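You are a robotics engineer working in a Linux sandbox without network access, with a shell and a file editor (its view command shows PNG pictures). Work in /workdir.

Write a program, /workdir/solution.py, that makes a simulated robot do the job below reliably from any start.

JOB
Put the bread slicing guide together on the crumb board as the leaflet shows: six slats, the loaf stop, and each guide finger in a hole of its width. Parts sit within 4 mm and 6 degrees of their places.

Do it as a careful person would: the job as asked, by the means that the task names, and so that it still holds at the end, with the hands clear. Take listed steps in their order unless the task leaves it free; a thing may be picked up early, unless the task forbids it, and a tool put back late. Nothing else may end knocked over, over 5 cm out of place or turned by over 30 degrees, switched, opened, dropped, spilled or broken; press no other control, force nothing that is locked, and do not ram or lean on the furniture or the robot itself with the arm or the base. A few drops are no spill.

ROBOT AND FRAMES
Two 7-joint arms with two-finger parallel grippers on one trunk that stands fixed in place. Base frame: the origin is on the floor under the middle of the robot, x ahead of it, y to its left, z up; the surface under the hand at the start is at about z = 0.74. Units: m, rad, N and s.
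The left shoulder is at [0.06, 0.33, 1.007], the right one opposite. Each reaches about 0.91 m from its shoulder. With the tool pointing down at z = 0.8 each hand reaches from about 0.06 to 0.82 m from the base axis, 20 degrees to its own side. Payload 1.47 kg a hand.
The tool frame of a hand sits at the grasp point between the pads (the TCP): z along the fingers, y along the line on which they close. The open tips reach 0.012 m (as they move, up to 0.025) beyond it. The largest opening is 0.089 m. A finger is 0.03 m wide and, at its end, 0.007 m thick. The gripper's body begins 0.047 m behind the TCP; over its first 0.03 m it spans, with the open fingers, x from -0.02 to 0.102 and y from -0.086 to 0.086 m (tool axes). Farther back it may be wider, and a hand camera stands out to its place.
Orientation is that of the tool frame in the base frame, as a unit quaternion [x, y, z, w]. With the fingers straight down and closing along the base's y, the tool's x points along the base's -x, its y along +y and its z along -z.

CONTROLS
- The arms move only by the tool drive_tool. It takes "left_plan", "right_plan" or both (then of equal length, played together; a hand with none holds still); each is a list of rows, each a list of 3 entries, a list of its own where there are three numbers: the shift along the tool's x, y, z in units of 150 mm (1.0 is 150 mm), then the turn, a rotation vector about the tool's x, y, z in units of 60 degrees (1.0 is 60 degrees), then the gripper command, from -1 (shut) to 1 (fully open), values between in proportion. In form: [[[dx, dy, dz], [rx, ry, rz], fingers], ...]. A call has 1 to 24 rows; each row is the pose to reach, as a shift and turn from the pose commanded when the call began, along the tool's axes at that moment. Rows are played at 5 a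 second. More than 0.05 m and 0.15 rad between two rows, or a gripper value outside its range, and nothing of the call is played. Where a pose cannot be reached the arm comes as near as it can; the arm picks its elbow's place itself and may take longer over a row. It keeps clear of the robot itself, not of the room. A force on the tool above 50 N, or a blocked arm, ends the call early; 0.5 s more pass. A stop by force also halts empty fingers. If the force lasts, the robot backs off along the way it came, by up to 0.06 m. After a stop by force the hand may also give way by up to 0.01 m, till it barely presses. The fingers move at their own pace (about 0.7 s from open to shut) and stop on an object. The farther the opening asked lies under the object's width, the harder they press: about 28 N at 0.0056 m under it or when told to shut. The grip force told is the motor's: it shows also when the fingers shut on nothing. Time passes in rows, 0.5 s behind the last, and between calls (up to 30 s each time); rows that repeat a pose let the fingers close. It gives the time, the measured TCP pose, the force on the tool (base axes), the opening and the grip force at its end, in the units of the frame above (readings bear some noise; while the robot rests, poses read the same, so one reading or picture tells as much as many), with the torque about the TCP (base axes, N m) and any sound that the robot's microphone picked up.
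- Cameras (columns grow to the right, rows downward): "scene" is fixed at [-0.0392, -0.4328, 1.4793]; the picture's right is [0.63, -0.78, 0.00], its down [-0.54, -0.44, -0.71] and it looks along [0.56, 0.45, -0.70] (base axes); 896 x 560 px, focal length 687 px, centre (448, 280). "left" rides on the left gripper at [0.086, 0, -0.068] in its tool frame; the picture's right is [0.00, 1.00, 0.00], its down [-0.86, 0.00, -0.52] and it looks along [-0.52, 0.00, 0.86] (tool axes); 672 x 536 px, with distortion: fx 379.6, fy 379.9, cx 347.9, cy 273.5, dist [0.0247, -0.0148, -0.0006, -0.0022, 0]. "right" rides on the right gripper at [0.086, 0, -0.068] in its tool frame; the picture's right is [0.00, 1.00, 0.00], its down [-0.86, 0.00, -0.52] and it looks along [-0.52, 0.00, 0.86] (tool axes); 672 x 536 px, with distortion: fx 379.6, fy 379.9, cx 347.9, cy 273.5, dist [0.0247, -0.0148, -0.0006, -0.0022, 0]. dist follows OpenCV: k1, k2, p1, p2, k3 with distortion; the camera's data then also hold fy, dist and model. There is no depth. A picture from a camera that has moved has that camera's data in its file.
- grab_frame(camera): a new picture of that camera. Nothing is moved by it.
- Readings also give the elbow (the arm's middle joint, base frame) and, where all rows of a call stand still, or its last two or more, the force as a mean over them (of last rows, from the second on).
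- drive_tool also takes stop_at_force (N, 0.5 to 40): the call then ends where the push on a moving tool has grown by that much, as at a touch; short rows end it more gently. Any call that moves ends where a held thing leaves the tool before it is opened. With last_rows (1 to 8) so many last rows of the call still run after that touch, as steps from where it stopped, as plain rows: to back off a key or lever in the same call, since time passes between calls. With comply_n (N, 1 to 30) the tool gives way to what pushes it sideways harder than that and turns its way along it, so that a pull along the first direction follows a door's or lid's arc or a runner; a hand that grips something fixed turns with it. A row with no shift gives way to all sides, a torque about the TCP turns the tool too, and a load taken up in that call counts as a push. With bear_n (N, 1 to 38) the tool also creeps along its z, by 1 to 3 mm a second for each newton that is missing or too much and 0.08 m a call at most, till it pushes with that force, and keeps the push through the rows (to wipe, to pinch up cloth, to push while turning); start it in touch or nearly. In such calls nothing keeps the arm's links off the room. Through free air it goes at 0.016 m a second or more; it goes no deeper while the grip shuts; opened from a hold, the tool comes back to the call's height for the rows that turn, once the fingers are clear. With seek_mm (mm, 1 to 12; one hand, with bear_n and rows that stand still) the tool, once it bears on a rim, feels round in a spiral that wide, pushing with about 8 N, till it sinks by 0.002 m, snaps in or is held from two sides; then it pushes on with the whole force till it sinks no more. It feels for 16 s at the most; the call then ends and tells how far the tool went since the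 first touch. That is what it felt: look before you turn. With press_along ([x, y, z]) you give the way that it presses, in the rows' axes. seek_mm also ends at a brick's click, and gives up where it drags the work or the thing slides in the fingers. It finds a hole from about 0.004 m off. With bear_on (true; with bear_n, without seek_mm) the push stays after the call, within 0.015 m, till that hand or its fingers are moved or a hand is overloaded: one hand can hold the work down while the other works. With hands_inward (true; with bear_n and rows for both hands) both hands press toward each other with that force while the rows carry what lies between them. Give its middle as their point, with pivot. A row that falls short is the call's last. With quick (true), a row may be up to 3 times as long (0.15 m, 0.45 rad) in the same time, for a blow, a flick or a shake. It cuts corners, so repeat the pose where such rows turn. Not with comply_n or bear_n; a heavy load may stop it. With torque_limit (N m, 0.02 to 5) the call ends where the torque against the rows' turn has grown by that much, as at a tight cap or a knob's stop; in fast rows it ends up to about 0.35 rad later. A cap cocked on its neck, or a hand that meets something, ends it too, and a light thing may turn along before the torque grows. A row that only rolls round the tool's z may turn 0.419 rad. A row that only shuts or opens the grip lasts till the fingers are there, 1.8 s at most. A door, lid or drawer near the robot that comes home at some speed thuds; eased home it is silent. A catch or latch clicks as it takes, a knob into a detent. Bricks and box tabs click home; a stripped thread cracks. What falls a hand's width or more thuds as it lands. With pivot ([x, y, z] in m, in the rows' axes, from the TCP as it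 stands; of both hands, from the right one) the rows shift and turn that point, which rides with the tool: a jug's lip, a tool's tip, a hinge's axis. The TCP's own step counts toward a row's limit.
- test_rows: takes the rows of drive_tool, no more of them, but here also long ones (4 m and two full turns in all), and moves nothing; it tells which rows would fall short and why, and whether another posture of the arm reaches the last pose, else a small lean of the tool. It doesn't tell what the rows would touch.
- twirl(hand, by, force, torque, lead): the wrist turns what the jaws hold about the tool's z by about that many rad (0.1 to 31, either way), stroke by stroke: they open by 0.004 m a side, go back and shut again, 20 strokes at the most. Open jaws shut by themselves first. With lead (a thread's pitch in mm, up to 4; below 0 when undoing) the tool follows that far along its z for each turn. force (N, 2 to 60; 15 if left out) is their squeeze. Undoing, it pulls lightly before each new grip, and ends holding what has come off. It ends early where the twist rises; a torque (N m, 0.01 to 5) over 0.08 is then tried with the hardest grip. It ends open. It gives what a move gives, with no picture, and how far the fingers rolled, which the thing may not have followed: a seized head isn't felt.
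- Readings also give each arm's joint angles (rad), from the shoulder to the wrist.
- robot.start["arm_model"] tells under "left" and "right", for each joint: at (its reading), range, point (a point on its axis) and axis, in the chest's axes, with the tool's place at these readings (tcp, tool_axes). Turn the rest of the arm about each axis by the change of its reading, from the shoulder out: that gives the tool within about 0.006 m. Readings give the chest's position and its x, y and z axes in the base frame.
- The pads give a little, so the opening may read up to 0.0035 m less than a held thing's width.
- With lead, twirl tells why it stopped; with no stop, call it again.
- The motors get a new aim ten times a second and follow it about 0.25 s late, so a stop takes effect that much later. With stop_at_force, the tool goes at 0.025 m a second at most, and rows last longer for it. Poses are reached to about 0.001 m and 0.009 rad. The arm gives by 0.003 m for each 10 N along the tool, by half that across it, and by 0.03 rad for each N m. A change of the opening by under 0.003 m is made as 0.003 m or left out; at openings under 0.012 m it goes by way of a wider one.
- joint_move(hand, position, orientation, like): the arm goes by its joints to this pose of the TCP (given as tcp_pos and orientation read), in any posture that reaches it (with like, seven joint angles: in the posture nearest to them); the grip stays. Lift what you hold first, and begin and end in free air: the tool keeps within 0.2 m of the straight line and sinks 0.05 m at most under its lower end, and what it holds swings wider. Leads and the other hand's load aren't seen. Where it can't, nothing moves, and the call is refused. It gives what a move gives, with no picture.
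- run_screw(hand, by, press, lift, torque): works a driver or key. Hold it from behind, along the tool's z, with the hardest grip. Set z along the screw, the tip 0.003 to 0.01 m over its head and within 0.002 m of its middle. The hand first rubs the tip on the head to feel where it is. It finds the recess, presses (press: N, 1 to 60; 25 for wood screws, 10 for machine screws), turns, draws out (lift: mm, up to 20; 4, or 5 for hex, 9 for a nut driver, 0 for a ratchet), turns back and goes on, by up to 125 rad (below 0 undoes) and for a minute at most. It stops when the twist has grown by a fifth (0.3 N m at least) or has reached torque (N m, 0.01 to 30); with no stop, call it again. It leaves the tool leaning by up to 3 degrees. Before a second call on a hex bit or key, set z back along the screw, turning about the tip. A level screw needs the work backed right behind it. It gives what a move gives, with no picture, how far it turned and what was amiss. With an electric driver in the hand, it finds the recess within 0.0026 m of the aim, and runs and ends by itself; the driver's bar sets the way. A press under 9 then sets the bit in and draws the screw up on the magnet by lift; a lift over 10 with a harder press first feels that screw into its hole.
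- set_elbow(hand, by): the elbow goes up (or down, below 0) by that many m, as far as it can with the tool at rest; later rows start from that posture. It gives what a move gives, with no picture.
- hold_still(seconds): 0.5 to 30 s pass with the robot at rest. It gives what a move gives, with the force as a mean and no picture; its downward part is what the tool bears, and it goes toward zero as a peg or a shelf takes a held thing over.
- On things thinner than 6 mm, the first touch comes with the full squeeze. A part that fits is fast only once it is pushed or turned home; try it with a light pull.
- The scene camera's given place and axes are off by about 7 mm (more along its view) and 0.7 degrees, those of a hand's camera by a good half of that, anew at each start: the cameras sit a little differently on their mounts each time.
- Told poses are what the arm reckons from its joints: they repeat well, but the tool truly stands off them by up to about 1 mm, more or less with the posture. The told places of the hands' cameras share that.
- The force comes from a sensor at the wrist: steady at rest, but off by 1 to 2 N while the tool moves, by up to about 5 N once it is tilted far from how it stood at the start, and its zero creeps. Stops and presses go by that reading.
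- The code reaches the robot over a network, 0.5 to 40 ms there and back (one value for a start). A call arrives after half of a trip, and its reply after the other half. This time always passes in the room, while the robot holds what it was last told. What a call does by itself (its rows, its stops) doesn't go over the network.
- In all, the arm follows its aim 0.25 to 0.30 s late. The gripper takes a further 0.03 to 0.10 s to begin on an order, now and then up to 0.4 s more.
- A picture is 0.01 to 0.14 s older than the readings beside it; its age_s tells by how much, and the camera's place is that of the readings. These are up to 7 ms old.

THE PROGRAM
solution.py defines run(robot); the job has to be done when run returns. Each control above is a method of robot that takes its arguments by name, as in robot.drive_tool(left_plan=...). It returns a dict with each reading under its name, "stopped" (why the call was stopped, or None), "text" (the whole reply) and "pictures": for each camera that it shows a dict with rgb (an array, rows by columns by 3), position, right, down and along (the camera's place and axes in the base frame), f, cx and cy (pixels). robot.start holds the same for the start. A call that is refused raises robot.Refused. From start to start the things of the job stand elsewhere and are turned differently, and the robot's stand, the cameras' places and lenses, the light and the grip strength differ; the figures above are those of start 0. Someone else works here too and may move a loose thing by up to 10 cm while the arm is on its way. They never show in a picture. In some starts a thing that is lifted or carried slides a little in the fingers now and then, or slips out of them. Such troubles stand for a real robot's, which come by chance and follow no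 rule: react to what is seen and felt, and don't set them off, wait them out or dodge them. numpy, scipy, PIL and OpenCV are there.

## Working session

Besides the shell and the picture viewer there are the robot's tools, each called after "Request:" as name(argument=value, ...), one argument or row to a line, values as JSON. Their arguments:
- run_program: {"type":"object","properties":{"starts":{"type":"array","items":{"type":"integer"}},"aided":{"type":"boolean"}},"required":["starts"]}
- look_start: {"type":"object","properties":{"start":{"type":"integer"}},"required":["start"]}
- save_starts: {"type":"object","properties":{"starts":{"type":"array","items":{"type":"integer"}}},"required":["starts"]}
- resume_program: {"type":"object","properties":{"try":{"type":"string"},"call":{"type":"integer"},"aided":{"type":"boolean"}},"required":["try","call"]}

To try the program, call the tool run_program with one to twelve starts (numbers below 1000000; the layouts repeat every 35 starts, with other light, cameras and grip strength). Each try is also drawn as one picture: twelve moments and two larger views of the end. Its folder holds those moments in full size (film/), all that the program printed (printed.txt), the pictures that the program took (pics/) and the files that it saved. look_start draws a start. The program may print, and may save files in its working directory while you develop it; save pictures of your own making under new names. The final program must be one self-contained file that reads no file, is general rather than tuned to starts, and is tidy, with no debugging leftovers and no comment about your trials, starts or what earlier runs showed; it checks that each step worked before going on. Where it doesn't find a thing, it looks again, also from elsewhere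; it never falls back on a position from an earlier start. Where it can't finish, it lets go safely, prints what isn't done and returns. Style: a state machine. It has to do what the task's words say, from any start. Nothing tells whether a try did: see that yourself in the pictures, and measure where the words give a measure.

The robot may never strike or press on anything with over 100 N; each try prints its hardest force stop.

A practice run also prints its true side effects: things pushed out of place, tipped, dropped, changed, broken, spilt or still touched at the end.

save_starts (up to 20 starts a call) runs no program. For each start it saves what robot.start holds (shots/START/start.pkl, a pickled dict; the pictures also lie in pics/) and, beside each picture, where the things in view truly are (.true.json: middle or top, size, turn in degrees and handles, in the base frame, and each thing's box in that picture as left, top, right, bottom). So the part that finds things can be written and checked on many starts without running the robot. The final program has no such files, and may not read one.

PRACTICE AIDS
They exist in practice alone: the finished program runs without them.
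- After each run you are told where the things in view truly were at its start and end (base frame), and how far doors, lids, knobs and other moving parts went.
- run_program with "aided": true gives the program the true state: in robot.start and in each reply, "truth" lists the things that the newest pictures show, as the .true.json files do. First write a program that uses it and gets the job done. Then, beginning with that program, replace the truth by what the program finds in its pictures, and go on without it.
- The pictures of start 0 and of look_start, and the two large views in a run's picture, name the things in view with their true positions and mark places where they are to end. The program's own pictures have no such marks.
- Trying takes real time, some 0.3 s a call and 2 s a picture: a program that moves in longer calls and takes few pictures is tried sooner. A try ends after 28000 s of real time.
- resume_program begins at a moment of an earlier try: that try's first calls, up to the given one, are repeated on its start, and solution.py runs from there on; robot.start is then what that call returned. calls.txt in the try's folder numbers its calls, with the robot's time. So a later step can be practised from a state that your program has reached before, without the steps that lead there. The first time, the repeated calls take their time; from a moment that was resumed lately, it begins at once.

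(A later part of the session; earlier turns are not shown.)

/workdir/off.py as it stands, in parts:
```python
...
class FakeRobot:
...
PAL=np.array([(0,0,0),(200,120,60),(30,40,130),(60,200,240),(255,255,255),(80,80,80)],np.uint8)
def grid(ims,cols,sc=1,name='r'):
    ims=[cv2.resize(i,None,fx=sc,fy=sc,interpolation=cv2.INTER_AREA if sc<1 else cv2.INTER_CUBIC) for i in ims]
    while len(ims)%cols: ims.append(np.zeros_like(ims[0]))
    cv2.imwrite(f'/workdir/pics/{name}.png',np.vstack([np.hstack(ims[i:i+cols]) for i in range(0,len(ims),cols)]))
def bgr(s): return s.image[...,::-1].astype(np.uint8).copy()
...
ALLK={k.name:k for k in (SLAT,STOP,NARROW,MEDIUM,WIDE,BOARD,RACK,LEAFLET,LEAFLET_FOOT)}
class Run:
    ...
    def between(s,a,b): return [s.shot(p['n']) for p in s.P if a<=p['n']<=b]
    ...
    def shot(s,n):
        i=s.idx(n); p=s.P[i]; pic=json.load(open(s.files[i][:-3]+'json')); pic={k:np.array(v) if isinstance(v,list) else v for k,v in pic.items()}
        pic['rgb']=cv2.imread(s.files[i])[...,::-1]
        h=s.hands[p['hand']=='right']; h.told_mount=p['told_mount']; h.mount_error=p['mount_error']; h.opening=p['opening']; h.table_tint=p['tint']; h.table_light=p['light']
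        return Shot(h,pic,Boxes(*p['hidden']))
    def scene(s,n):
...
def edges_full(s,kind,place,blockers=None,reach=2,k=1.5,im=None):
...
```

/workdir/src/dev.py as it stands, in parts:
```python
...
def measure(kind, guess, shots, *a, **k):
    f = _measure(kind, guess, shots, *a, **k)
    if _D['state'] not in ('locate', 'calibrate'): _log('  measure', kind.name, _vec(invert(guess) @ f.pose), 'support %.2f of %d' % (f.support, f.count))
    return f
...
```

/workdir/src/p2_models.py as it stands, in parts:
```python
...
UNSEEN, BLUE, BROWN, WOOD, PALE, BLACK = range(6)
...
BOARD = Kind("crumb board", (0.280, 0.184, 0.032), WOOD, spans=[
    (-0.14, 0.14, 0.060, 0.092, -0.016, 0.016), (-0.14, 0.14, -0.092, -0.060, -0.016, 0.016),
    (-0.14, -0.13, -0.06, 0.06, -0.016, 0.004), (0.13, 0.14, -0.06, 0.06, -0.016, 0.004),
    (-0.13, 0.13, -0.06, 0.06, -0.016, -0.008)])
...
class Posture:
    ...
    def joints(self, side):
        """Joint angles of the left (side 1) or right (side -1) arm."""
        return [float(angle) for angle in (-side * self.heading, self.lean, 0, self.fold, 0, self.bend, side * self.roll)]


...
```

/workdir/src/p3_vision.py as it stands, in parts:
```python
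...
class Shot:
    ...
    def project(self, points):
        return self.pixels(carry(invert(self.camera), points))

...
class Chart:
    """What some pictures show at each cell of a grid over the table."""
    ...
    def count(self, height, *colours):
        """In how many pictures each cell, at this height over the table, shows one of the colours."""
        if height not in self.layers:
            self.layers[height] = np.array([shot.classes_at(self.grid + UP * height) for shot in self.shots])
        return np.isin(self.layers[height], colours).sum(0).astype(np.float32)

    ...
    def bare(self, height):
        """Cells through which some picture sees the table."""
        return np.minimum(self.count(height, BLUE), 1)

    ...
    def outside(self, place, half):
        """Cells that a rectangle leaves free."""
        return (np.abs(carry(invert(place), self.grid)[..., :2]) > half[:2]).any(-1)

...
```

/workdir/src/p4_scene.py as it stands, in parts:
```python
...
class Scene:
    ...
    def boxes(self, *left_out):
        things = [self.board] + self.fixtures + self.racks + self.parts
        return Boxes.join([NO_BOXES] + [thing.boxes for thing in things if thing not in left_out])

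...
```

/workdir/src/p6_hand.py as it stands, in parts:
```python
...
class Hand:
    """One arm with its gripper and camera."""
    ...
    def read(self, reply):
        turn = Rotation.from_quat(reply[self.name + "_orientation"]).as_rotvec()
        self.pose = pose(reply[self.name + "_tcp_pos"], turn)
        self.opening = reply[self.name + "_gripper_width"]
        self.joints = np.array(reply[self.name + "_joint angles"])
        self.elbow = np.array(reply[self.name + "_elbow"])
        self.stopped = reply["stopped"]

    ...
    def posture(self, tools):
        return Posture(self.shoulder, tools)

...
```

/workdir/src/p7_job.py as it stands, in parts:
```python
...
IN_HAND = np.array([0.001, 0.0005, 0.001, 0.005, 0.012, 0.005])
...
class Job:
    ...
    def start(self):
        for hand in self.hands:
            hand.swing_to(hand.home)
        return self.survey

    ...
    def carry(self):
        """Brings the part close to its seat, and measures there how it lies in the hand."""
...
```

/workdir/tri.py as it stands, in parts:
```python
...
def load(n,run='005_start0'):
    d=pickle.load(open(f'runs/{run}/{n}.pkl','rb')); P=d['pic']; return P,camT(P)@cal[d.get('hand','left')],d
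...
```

```bash
cd /workdir && for n in 2 4 5 10 13; do echo "== $n"; grep -v "T NEW" runs/009_start$n/dev.txt | sed -n 5,16p | cut -c1-150; done; cat > t11.py <<'EOF'
exec(open('/workdir/off.py').read())
ims=[]
for n in (2,5,10,13,11,7):
    R=Run(f'009_start{n}'); p=[p for p in R.P if p['state']=='carry'][0]; s=R.shot(p['n']); sc=R.scene(p['n']); k,T=p['load']
    f=measure(ALLK[k],s.tool@T,[s],sc.boxes(),IN_HAND,(6,4,2),s.tool)
    im=edges_full(s,ALLK[k],f.pose,sc.boxes(),2,2); ims.append(im[150:1072,450:940])
grid(ims,6,.6)
EOF
python t11.py
```

```text
== 2
[38 80s] choose (0.7) left slat at [0.51, 0.411, 0.746] -> step 2 [-88.   0.] lean 0 cost 0.48 open 0.054000000000000006 grasp [ 0.    0.   22.42] ske
[40 85s]   measure slat [ 0.24  0.33  0.02 -0.   -0.   -0.08] support 0.95 of 39
[42 88s] approach (0.1) 
[51 97s] grip (0.0) width 24.0 joints off [-0.48  0.04  0.47 -0.   -0.27  0.02  0.19]
[55 105s]   T held [-0.17 -0.18 22.8 ] believed [-0.    0.   22.42] tilt 0
[55 105s]   measure slat [ 0.02 -0.45 -0.37 -0.16  0.   -0.1 ] support 0.76 of 32
[55 105s]   measure slat [ 0.02 -0.47 -0.42 -0.21 -0.   -0.11] support 0.76 of 32
[57 107s]   T held [-0.33  0.24 22.4 ] believed [-0.    0.   22.42] tilt 0
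[57 107s]   measure slat [ 0.03 -0.46 -0.39 -0.18  0.   -0.1 ] support 0.76 of 32
[57 107s]   measure slat [ 0.03 -0.48 -0.45 -0.22 -0.   -0.1 ] support 0.76 of 32
[59 108s]   T held [ 0.36 -0.45 22.5 ] believed [-0.    0.   22.42] tilt 1
[59 108s]   measure slat [ 0.05 -0.46 -0.39 -0.19 -0.   -0.08] support 0.75 of 31
== 4
[36 74s] choose (0.6) left slat at [0.386, -0.231, 0.746] -> step 2 [-88.   0.] lean 0 cost 0.48 open 0.04400000000000001 grasp [ 0.    0.   22.42] sk
[38 79s]   measure slat [ 0.03 -0.01 -0.17 -0.02 -0.   -0.07] support 0.89 of 37
[40 82s] approach (0.1) 
[49 91s] grip (0.0) width 24.1 joints off [ 0.09  0.   -0.12  0.    0.12  0.   -0.06]
[52 96s]   measure slat [-0.22 -0.08  0.41 -0.2   0.03 -0.17] support 0.14 of 5
[52 96s]   measure slat [-0.53  7.42  7.55  6.03  0.05  0.07] support 0.25 of 10
[54 98s]   measure slat [-0.36 -0.1   0.59 -0.27  0.04 -0.05] support 0.14 of 5
[54 98s]   measure slat [-0.29  4.72  1.51  0.19  0.03 -0.09] support 0.17 of 6
[56 99s]   measure slat [-0.33 -0.09  0.55 -0.23  0.04 -0.07] support 0.14 of 5
[56 99s]   measure slat [-0.32  0.09  1.22  0.05  0.04 -0.08] support 0.15 of 6
[58 100s]   measure slat [-0.26 -0.07  0.41 -0.19  0.03 -0.09] support 0.10 of 4
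[58 100s]   measure slat [-0.26  5.46  1.21  0.01  0.03 -0.09] support 0.25 of 10
== 5
[38 80s] choose (0.8) left slat at [0.484, 0.194, 0.746] -> step 2 [-88.   0.] lean 0 cost 0.48 open 0.04400000000000001 grasp [ 0.    0.   22.42] ske
[40 85s]   measure slat [ 0.18  0.11  0.05 -0.01  0.    0.33] support 0.93 of 38
[42 88s] approach (0.1) 
[51 97s] grip (0.0) width 23.9 joints off [-0.71  0.08  0.69 -0.01 -0.4   0.04  0.29]
[54 104s]   T held [ 0.62  1.2  22.7 ] believed [-0.    0.   22.42] tilt 0
[54 104s]   measure slat [ 0.04  0.72 -0.27 -0.09  0.01 -0.12] support 0.75 of 31
[54 104s]   measure slat [ 0.04  0.71 -0.31 -0.13  0.01 -0.12] support 0.75 of 31
[56 105s]   T held [ 0.39  1.35 22.71] believed [-0.    0.   22.42] tilt 1
[56 105s]   measure slat [ 0.03  0.71 -0.29 -0.12  0.01 -0.13] support 0.75 of 31
[56 105s]   measure slat [ 0.03  0.7  -0.34 -0.16  0.01 -0.13] support 0.75 of 31
[58 107s]   T held [ 1.02  1.33 22.59] believed [-0.    0.   22.42] tilt 0
[58 107s]   measure slat [ 0.05  0.73 -0.26 -0.09  0.01 -0.12] support 0.76 of 32
== 10
[37 80s] choose (0.7) right slat at [0.493, -0.226, 0.746] -> step 2 [-10.   0.] lean 0 cost 0.47 open 0.04400000000000001 grasp [ 0.    0.   22.42] s
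[39 83s]   measure slat [-0.14  0.85 -0.22 -0.02  0.   -0.4 ] support 0.88 of 36
[41 86s] approach (0.1) 
[50 96s] grip (0.0) width 24.1 joints off [ 0.02  0.   -0.02 -0.    0.01 -0.   -0.01]
[53 100s]   T held [ 0.21  0.15 21.7 ] believed [-0.    0.   22.42] tilt 0
[53 100s]   measure slat [-0.26  0.82  0.31 -0.36  0.02  0.23] support 0.75 of 31
[53 100s]   measure slat [-0.26  0.83  0.3  -0.38  0.    0.23] support 0.75 of 31
[55 102s]   T held [ 0.59 -0.05 21.8 ] believed [-0.    0.   22.42] tilt 0
[55 102s]   measure slat [-0.25  0.82  0.31 -0.36  0.02  0.22] support 0.76 of 32
[55 102s]   measure slat [-0.25  0.83  0.3  -0.39  0.01  0.22] support 0.76 of 31
[57 103s]   T held [ 0.16 -0.74 22.7 ] believed [-0.    0.   22.42] tilt 0
[57 103s]   measure slat [-0.26  0.83  0.32 -0.36  0.02  0.21] support 0.75 of 31
== 13
[37 76s] choose (0.6) right slat at [0.626, -0.364, 0.746] -> step 2 [-10.   0.] lean 0 cost 0.49 open 0.03300000000000001 grasp [ 0.    0.   22.42] s
[39 79s]   measure slat [ 0.14  0.25  0.03  0.   -0.   -0.11] support 0.85 of 35
[41 82s] approach (0.1) 
[50 91s] grip (0.0) width 24.1 joints off [-0.09  0.    0.1   0.   -0.08  0.    0.06]
[53 96s]   T held [ 0.01  0.59 22.9 ] believed [-0.    0.   22.42] tilt 0
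[53 96s]   measure slat [-0.01 -0.3   0.05 -0.14  0.   -0.03] support 0.74 of 31
[53 96s]   measure slat [-0.01 -0.3   0.04 -0.15  0.   -0.03] support 0.74 of 31
[55 97s]   T held [ 0.27  0.02 22.1 ] believed [-0.    0.   22.42] tilt 0
[55 97s]   measure slat [-0.01 -0.3   0.05 -0.14  0.   -0.03] support 0.75 of 31
[55 97s]   measure slat [-0.01 -0.3   0.03 -0.16  0.01 -0.03] support 0.75 of 31
[57 99s]   T held [ 0.35  0.55 22.8 ] believed [-0.    0.   22.42] tilt 0
[57 99s]   measure slat [-0.01 -0.3   0.05 -0.15  0.01 -0.02] support 0.75 of 31
```

View /workdir/pics/r.png

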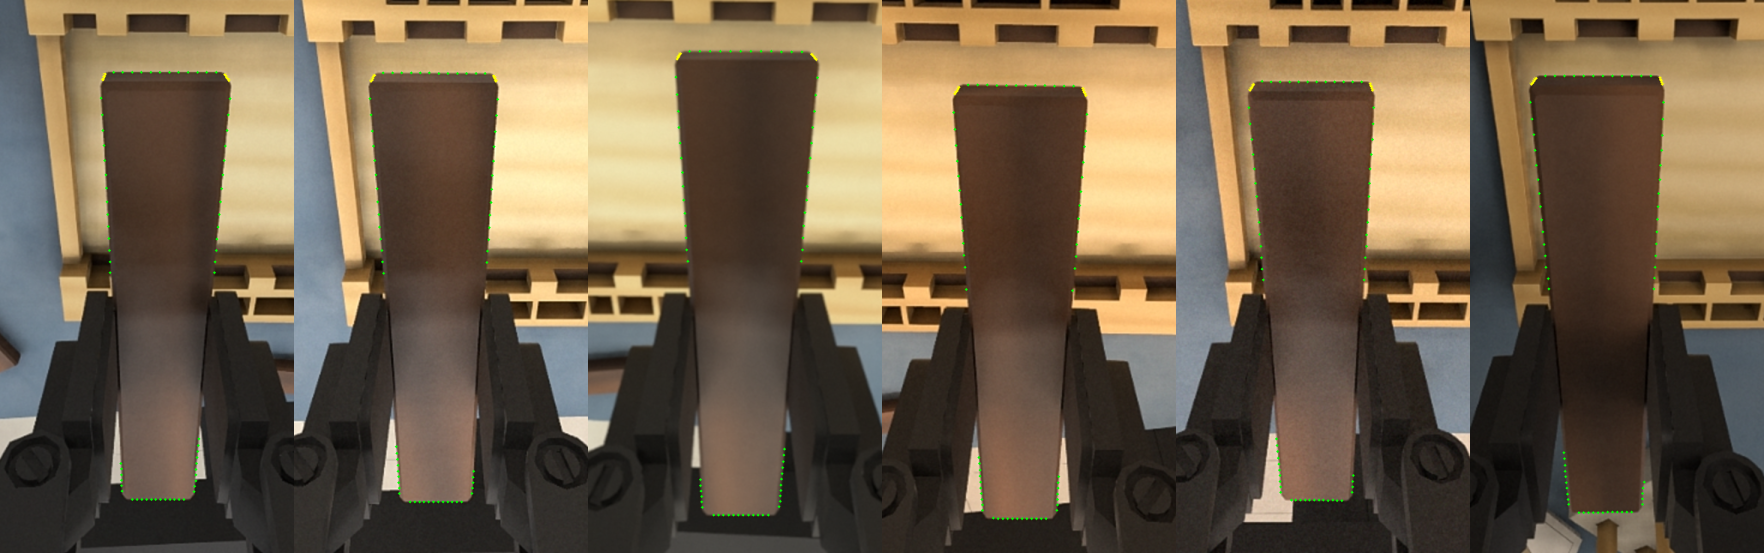

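```bash
cd /workdir && cat > t11.py <<'EOF'
exec(open('/workdir/off.py').read())
ims=[]
def crop(run,which,name,pt,k=10,W=40):
    R=Run(run); p=[p for p in R.P if p['state']=='carry' and p['load'][0]==name][which]; s=R.shot(p['n']); sc=R.scene(p['n']); kn,T=p['load']; kind=ALLK[kn]
    f=measure(kind,s.tool@T,[s],sc.boxes(),IN_HAND,(6,4,2),s.tool)
    im=cv2.resize((255*(bgr(s)/255)**.6).astype(np.uint8),None,fx=k,fy=k,interpolation=cv2.INTER_CUBIC)
    P=s.project(carry(f.pose,kind.corners))
    for q in P: cv2.circle(im,tuple(((q+.5)*k).astype(int)),3,(0,0,255),-1)
    ok=P[(P[:,1]>10)&(P[:,1]<525)]
    u,v=ok[np.argmax(ok@pt)].astype(int)
    return np.pad(im,((W*k//2,)*2,(W*k//2,)*2,(0,0)))[v*k:v*k+W*k,u*k:u*k+W*k]
for pt in ((-1,-1),(1,-1),(-1,1),(1,1)): ims.append(crop('009_start5',0,'slat',pt))
ims.append(crop('008_start0',0,'loaf stop',(-1,-1))); ims.append(crop('008_start1',0,'loaf stop',(-1,-1)))
ims.append(crop('008_start0',0,'wide guide finger',(-1,-1))); ims.append(crop('008_start0',0,'narrow guide finger',(-1,-1)))
grid(ims,4)
EOF
python t11.py
```

```text
(no output)
```

View /workdir/pics/r.png

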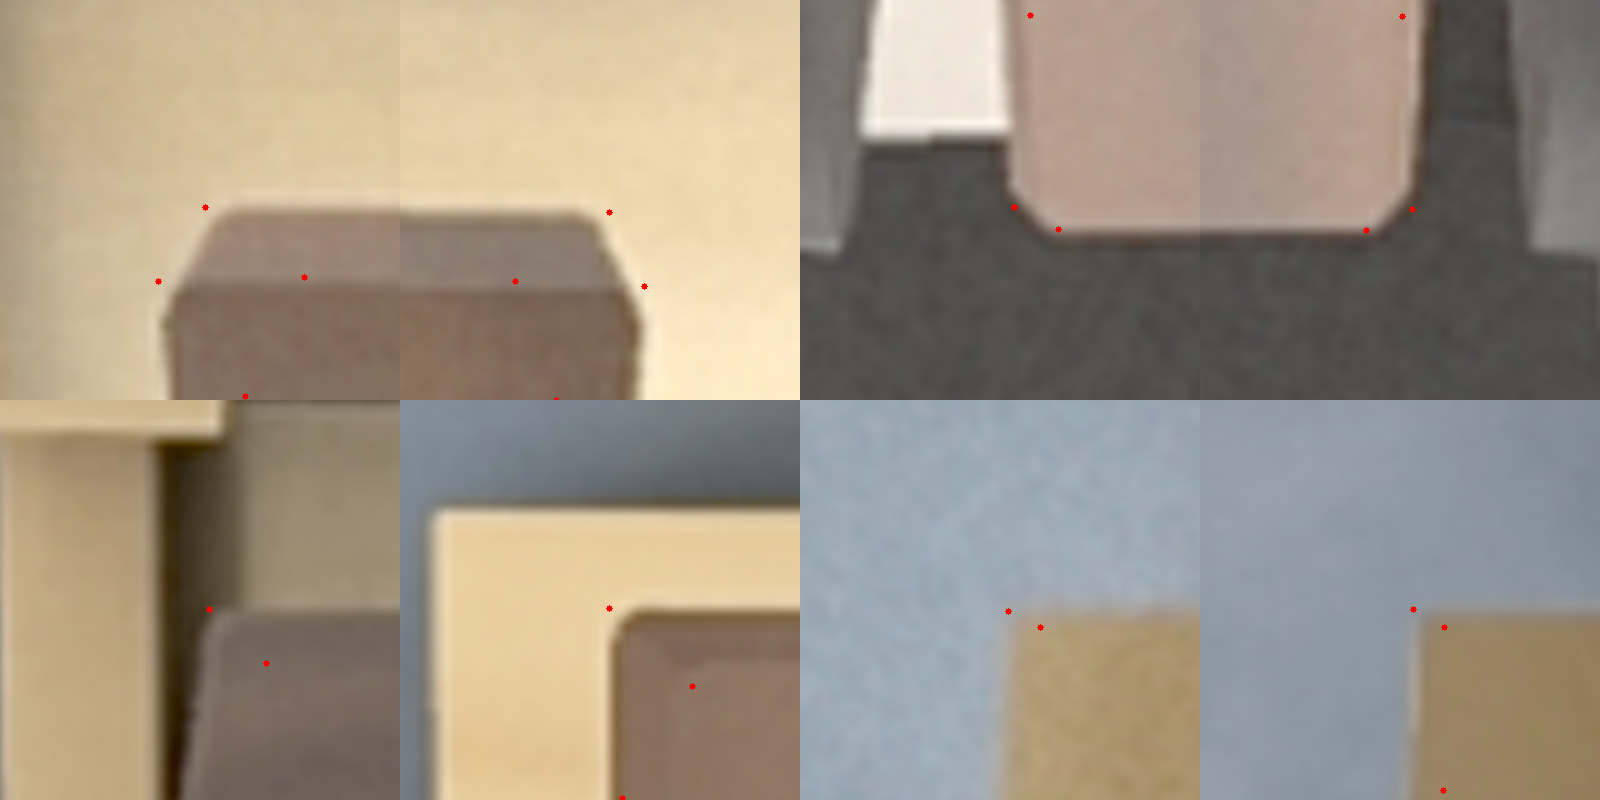

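```bash
cd /workdir && show(){ awk -v a=$2 -v b=$3 '{n=substr($1,2)+0; if(n>=a&&n<=b)print}' runs/009_start$1/dev.txt | grep -v -E "measure crumb|measure rack" | cut -c1-140; }; echo 2; show 2 165 180 | grep -E "held|stopp|RAISED|recover"; show 2 283 296 | grep -E "held|stopp|RAISED|recover"; echo 6; show 6 225 232; show 6 250 260; echo 8; show 8 51 62;  echo 11; show 11 235 266; echo 13; show 13 139 170 | grep -v measure
```

```text
2
[165 242s]   stopped: stopped in row 9 (left hand): the held thing left the tool; the commanded pose is now the measured one
[165 242s] survey RAISED Setback('the left hand did not get there: stopped in row 9 (left hand): the held thing left the tool; the commanded
[170 252s] recover (0.0) 
[283 395s]   T held [ 0.81  0.24 23.69] believed [-0.    0.   22.42] tilt 31
[286 398s]   T held [ 1.32  1.09 22.94] believed [-0.    0.   22.42] tilt 32
[288 400s]   T held [ 1.32  1.09 22.94] believed [-0.    0.   22.42] tilt 31
[290 403s]   T held [ 1.32  1.09 22.94] believed [-0.    0.   22.42] tilt 31
[292 405s]   T held [ 0.8   1.09 23.8 ] believed [-0.    0.   22.42] tilt 32
[295 414s]   T held [ 0.78 -0.23 26.2 ] believed [-0.    0.   22.42] tilt 0
6
[227 336s]   T NEW board slat [0.868, -0.362, 0.746] yaw 55.0 tilt 0
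[228 337s] grip (0.0) width 24.3 joints off [-0.06  0.01  0.16 -0.01 -0.44  0.03  0.05]
[229 339s]   T NEW board slat [0.861, -0.362, 0.882] yaw 55.0 tilt 0
[230 344s]   T NEW board slat [0.644, -0.051, 0.881] yaw -159.0 tilt 0
[231 344s]   T held [21.87 -1.13 35.91] believed [22.89 -0.   36.05] tilt 0
[231 344s]   measure slat [-1.03 -0.8   0.71 -0.23  0.07  0.7 ] support 0.96 of 30
[231 344s] carry (0.7) 
[232 346s]   T NEW board slat [0.643, -0.051, 0.786] yaw -160.0 tilt 0
[251 376s]   T NEW board slat [0.902, 0.28, 0.748] yaw 48.0 tilt 0
[252 376s] grip (0.0) width 24.0 joints off [-0.07  0.    0.16  0.01  0.9  -0.06  0.05]
[253 378s]   T NEW board slat [0.902, 0.281, 0.882] yaw 48.0 tilt 0
[254 382s]   T NEW board slat [0.682, -0.041, 0.883] yaw 20.0 tilt 1
[255 382s]   T held [ 1.17 -0.27 38.31] believed [-1.46 -0.   37.16] tilt 1
[255 382s]   measure slat [-0.13 -0.14  0.53 -0.32  0.01 -0.1 ] support 0.67 of 15
[255 382s]   measure slat [-0.14 -3.57  0.7  -0.88  0.01 -0.09] support 1.00 of 23
[255 382s] carry (0.7) 
[257 385s]   T NEW board slat [0.68, -0.036, 0.786] yaw 20.0 tilt 1
[258 385s]   T held [ 0.92  0.24 38.99] believed [ 1.37  0.14 39.45] tilt 1
8
[51 93s]   T NEW board slat [0.395, -0.172, 0.883] yaw -8.0 tilt 0
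[52 97s]   T NEW board slat [0.488, 0.152, 0.879] yaw 94.0 tilt 0
[53 97s]   T held [ 1.45  0.05 23.99] believed [-0.    0.   22.42] tilt 0
[53 97s]   measure slat [ 0.27  0.85 -1.64 -0.17 -0.02 -0.2 ] support 0.90 of 37
[53 97s] carry (0.7) 
[56 101s]   T NEW board slat [0.486, 0.153, 0.785] yaw 94.0 tilt 0
[57 101s]   T held [ 1.43 -0.39 24.5 ] believed [ 0.85  0.27 24.06] tilt 0
[59 103s] align (0.1) 
[60 105s]   feel: off goal [ 0.07 -0.34  3.79] force [0.2 0.3 0.7] width 24.1
[60 105s] insert (0.0) 
11
[235 337s]   T NEW loaf stop [0.646, 0.066, 0.79] yaw 89.0 tilt 0
[235 337s]   feel: off goal [0.65 0.03 5.79] force [ 0.  -0.1 -0.8] width 11.9
[235 337s] insert (0.0) 
[238 340s] release (0.1) 
[240 350s] choose (1.8) right wide guide finger at [0.714, -0.405, 0.798] -> step 4 [12. 80.] lean 10 cost 0.41 open 0.032 grasp [ 4.33 -0. 
[244 356s]   measure wide guide finger [ 0.19 -0.06 -0.1  -0.03  0.03 -0.14] support 0.94 of 37
[246 359s] approach (0.1) 
[255 370s] grip (0.0) width 11.9 joints off [ 2.59 -1.67 -2.21 -0.02 -0.56  0.08  0.38]
[256 372s]   T NEW wide guide finger [0.714, -0.404, 0.924] yaw -104.0 tilt 1
[257 375s]   T NEW wide guide finger [0.713, -0.086, 0.923] yaw -90.0 tilt 1
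[258 375s]   T held [-5.28 -0.28 56.43] believed [-5.05 -0.   53.58] tilt 1
[258 375s]   measure wide guide finger [-0.04 -0.04  0.   -0.05  0.04 -0.  ] support 0.44 of 8
[258 375s]   measure wide guide finger [-0.74  0.06 -1.74 -0.    0.37 -0.  ] support 0.78 of 14
[259 375s] carry RAISED Setback('the right hand did not get there: it fell short')
[262 381s]   T NEW wide guide finger [0.45, -0.357, 0.746] yaw -104.0 tilt 90
[262 381s]   stopped: stopped in row 14 (right hand): the held thing left the tool; the commanded pose is now the measured one
[262 381s]   text: ['heard: thud']
[262 381s] recover RAISED Setback('the right hand did not get there: stopped in row 14 (right hand): the held thing left the tool; the comma
13
[139 202s]   T NEW board slat [0.48, -0.142, 1.037] yaw -66.0 tilt 31
[140 202s]   T held [-0.25 -0.28 22.98] believed [-0.    0.   22.42] tilt 31
[141 204s]   T NEW board slat [0.474, -0.442, 1.035] yaw -105.0 tilt 31
[141 204s] survey (0.3) 
[141 204s] locate (3.8) board [ 592.44   59.14  755.93   -0.01   -0.1  -100.42] parts 18
[141 204s] choose (0.7) right slat at [0.625, -0.364, 0.746] -> step 2 [-49.   0.] lean 0 cost 0.00 open None grasp [ 0.    0.   22.42]
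[142 213s]   T NEW board slat [0.601, 0.107, 0.876] yaw -100.0 tilt 0
[143 213s]   T held [-2.05  0.22 25.9 ] believed [-0.    0.   22.42] tilt 0
[144 214s]   T NEW board slat [0.586, 0.136, 0.878] yaw -101.0 tilt 0
[145 214s]   T held [-1.47  0.21 25.7 ] believed [-0.    0.   22.42] tilt 0
[146 216s]   T NEW board slat [0.591, 0.059, 0.877] yaw -100.0 tilt 0
[147 216s]   T held [-1.49  0.44 25.  ] believed [-0.    0.   22.42] tilt 0
[148 218s]   T NEW board slat [0.566, 0.156, 0.878] yaw -100.0 tilt 0
[149 218s]   T held [-2.25 -0.39 25.8 ] believed [-0.    0.   22.42] tilt 0
[151 221s]   T held [-1.25  0.16 25.5 ] believed [-0.    0.   22.42] tilt 0
[151 221s] carry RAISED Setback('the slat cannot be made out in the hand')
[153 225s] recover (0.0) 
[155 226s]   T held [-1.31 -0.78 26.03] believed [-0.    0.   22.42] tilt 31
[157 228s]   T held [-1.4   0.45 24.82] believed [-0.    0.   22.42] tilt 31
[159 231s]   T held [-1.31 -0.78 26.03] believed [-0.    0.   22.42] tilt 31
[161 233s]   T held [-2.14 -0.52 25.53] believed [-0.    0.   22.42] tilt 31
[163 236s]   T NEW board slat [0.436, -0.434, 1.033] yaw -106.0 tilt 31
[164 236s]   T held [-2.12  0.34 25.93] believed [-0.    0.   22.42] tilt 31
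[165 238s]   T NEW board slat [0.695, -0.41, 1.033] yaw -97.0 tilt 31
[166 238s]   T held [-1.2   0.62 25.25] believed [-0.    0.   22.42] tilt 31
[167 242s]   T NEW board slat [0.635, -0.103, 1.034] yaw -69.0 tilt 31
[168 242s]   T held [-1.49  0.51 25.59] believed [-0.    0.   22.42] tilt 31
[169 244s]   T NEW board slat [0.418, -0.106, 1.034] yaw -58.0 tilt 31
[170 244s]   T held [-1.7   0.32 25.35] believed [-0.    0.   22.42] tilt 31
```

```bash
cd /workdir && python - <<'EOF'
import glob,re,numpy as np,pickle
np.set_printoptions(precision=2,suppress=True,linewidth=200)
S=pickle.load(open('shots/0/start.pkl','rb'))
print([j['range'] for j in S['arm_model']['right']['joints']] if 'joints' in S['arm_model']['right'] else S['arm_model']['right'])
tot=0
for f in sorted(glob.glob('runs/00[89]*/dev.txt')):
    prev=None
    for l in open(f):
        if 'choose' in l and ' at ' in l: prev2=prev; prev=l.split(') ')[1].split(' ->')[0]
        m=re.search(r'joints off \[(.*)\]',l)
        if m:
            v=np.array(m.group(1).split(),float); tot+=1
            if abs(v).max()>.8: print(f[5:-8],l.split()[0],prev,v)
print(tot)
exec(open('off.py').read())
r=FakeRobot(0); h=Hand(r,'right',-1); print(h.posture(h.home).joints(-1), h.home[:3,3])
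EOF
```

```text
{'at': [1.47271, -0.82641, -0.93829, 2.15286, -0.63547, 1.56294, -2.40698], 'range': [[-3.05433, 3.05433], [-2.02458, 2.05949], [-3.05433, 3.05433], [-0.05236, 3.15905], [-3.05433, 3.05433], [-1.65806, 3.10669], [-3.05433, 3.05433]], 'point': [[0.06, -0.33, 0.0], [0.06, -0.33, 0.0], [0.0389, -0.5445, 0.1985], [0.0831, -0.5277, 0.2213], [0.3687, -0.3322, 0.2805], [0.3687, -0.3322, 0.2805], [0.4251, -0.2814, 0.1834]], 'axis': [[0.0, 0.0, 1.0], [-0.9952, 0.0979, 0.0], [-0.072, -0.732, 0.6775], [-0.5349, 0.6016, 0.5932], [0.7428, 0.6695, -0.0093], [-0.6695, 0.7428, -0.0004], [-0.0008, -0.0013, -1.0]], 'slides': [False, False, False, False, False, False, False], 'tcp': [0.425, -0.2816, 0.0336], 'tool_axes': [[-1.0, 0.001, 0.0008], [0.001, 1.0, -0.0013], [-0.0008, -0.0013, -1.0]]}
008_start0 [114 right slat at [0.467, 0.172, 0.745] [-2.48 -1.8   2.21 -0.04  0.77  0.15 -0.54]
008_start0 [181 right slat at [0.317, 0.205, 0.745] [-2.49 -1.67  2.25 -0.03  0.62  0.11 -0.46]
008_start0 [211 right slat at [0.422, -0.263, 0.746] [-1.    0.13  0.98 -0.02 -0.46  0.06  0.25]
009_start1 [79 left slat at [0.477, 0.026, 0.746] [-0.72  0.17  0.79 -0.05 -0.82  0.2   0.35]
009_start1 [463 right wide guide finger at [0.699, -0.126, 0.799] [-0.55  0.21  0.92 -0.02 -0.58  0.09  0.38]
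009_start11 [226 left loaf stop at [0.787, -0.034, 0.78] [ 0.22  0.06 -0.56 -0.02  1.54  0.21 -0.06]
009_start11 [255 right wide guide finger at [0.714, -0.405, 0.798] [ 2.59 -1.67 -2.21 -0.02 -0.56  0.08  0.38]
009_start6 [252 left slat at [0.888, 0.276, 0.746] [-0.07  0.    0.16  0.01  0.9  -0.06  0.05]
009_start7 [383 right medium guide finger at [0.674, -0.269, 0.799] [ 0.66  0.24 -0.96 -0.04  0.68  0.15 -0.38]
009_start8 [136 left slat at [0.405, 0.322, 0.746] [ 1.3  -0.13 -1.38  0.02  0.03 -0.04  0.31]
009_start8 [164 right slat at [0.316, 0.029, 0.746] [-2.09 -0.84  2.1  -0.02  0.5   0.06 -0.55]
009_start8 [528 right medium guide finger at [0.631, -0.257, 0.798] [-0.79  0.24  0.99 -0.03 -0.61  0.13  0.39]
130
[-0.26236235856333934, -0.6010238914352701, 0.0, 2.536510802729643, 0.0, 0.6629645859107677, 0.005707633595059157] [ 0.4636 -0.4388  1.0565]
```

```bash
cd /workdir && cat > jams.py <<'EOF'
import re,sys,glob,numpy as np
H={}
for f in sorted(glob.glob(f'runs/{sys.argv[1]}_start*/dev.txt')):
    cur=None; st=None
    L=open(f).read().split('\n')
    for i,l in enumerate(L):
        if 'choose' in l and ' at ' in l: cur=l.split(') ')[1].split(' at ')[0]
        m=re.search(r'feel: off goal \[(.*?)\] force \[(.*?)\]',l)
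        if m and 'insert' in L[i+1]+L[min(i+2,len(L)-1)]+L[min(i+3,len(L)-1)]:
            v=np.array(m.group(1).split(),float); H.setdefault(cur.split(' ',1)[1],[]).append(v[2])
            if v[2]>7 or v[2]<1.5: print(f[5:-8],l.split()[0],cur,v,m.group(2))
for k,v in H.items(): print(k,len(v),np.percentile(v,[0,10,50,90,100]).round(1))
EOF
python jams.py 009; cat > t11.py <<'EOF'
exec(open('/workdir/off.py').read())
R=Run('009_start6'); shots=R.between(0,36); 
for h in R.hands: h.mount_error=R.P[-1 if h.name==R.P[-1]['hand'] else [i for i,p in enumerate(R.P) if p['hand']==h.name][-1]]['mount_error']
chart=Chart(shots); free=chart.outside(R.scene(R.P[-1]['n']).board.pose,BOARD.half)
solid = chart.near_table * free * (1 - chart.bare(0)) * np.minimum(chart.count(0, PALE, WOOD, BROWN) + 0.9, 1)
grid([cv2.cvtColor((np.clip(x,0,1)*255).astype(np.uint8)[::-1,::-1].copy(),cv2.COLOR_GRAY2BGR) for x in (solid,chart.bare(0),chart.table)]+[cv2.resize(x,(420,250)) for x in (bgr(shots[1]),bgr(shots[2]),bgr(shots[5]),PAL[shots[1].classes],PAL[shots[2].classes],PAL[shots[5].classes])],3)
EOF
python t11.py
```

```text
009_start6 [105 left slat [ 0.25  0.34 13.24] -0.5 -0.2  0.3
009_start8 [174 right slat [ 0.07  0.38 13.43] -0.2 -0.4 -0.5
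slat 38 [ 3.4  3.8  4.3  4.8 13.4]
loaf stop 6 [5.5 5.7 6.  6.1 6.1]
wide guide finger 18 [3.4 3.5 3.9 4.4 6.9]
medium guide finger 17 [3.2 3.4 3.8 4.2 4.2]
narrow guide finger 16 [3.5 3.6 3.9 4.2 4.9]
```

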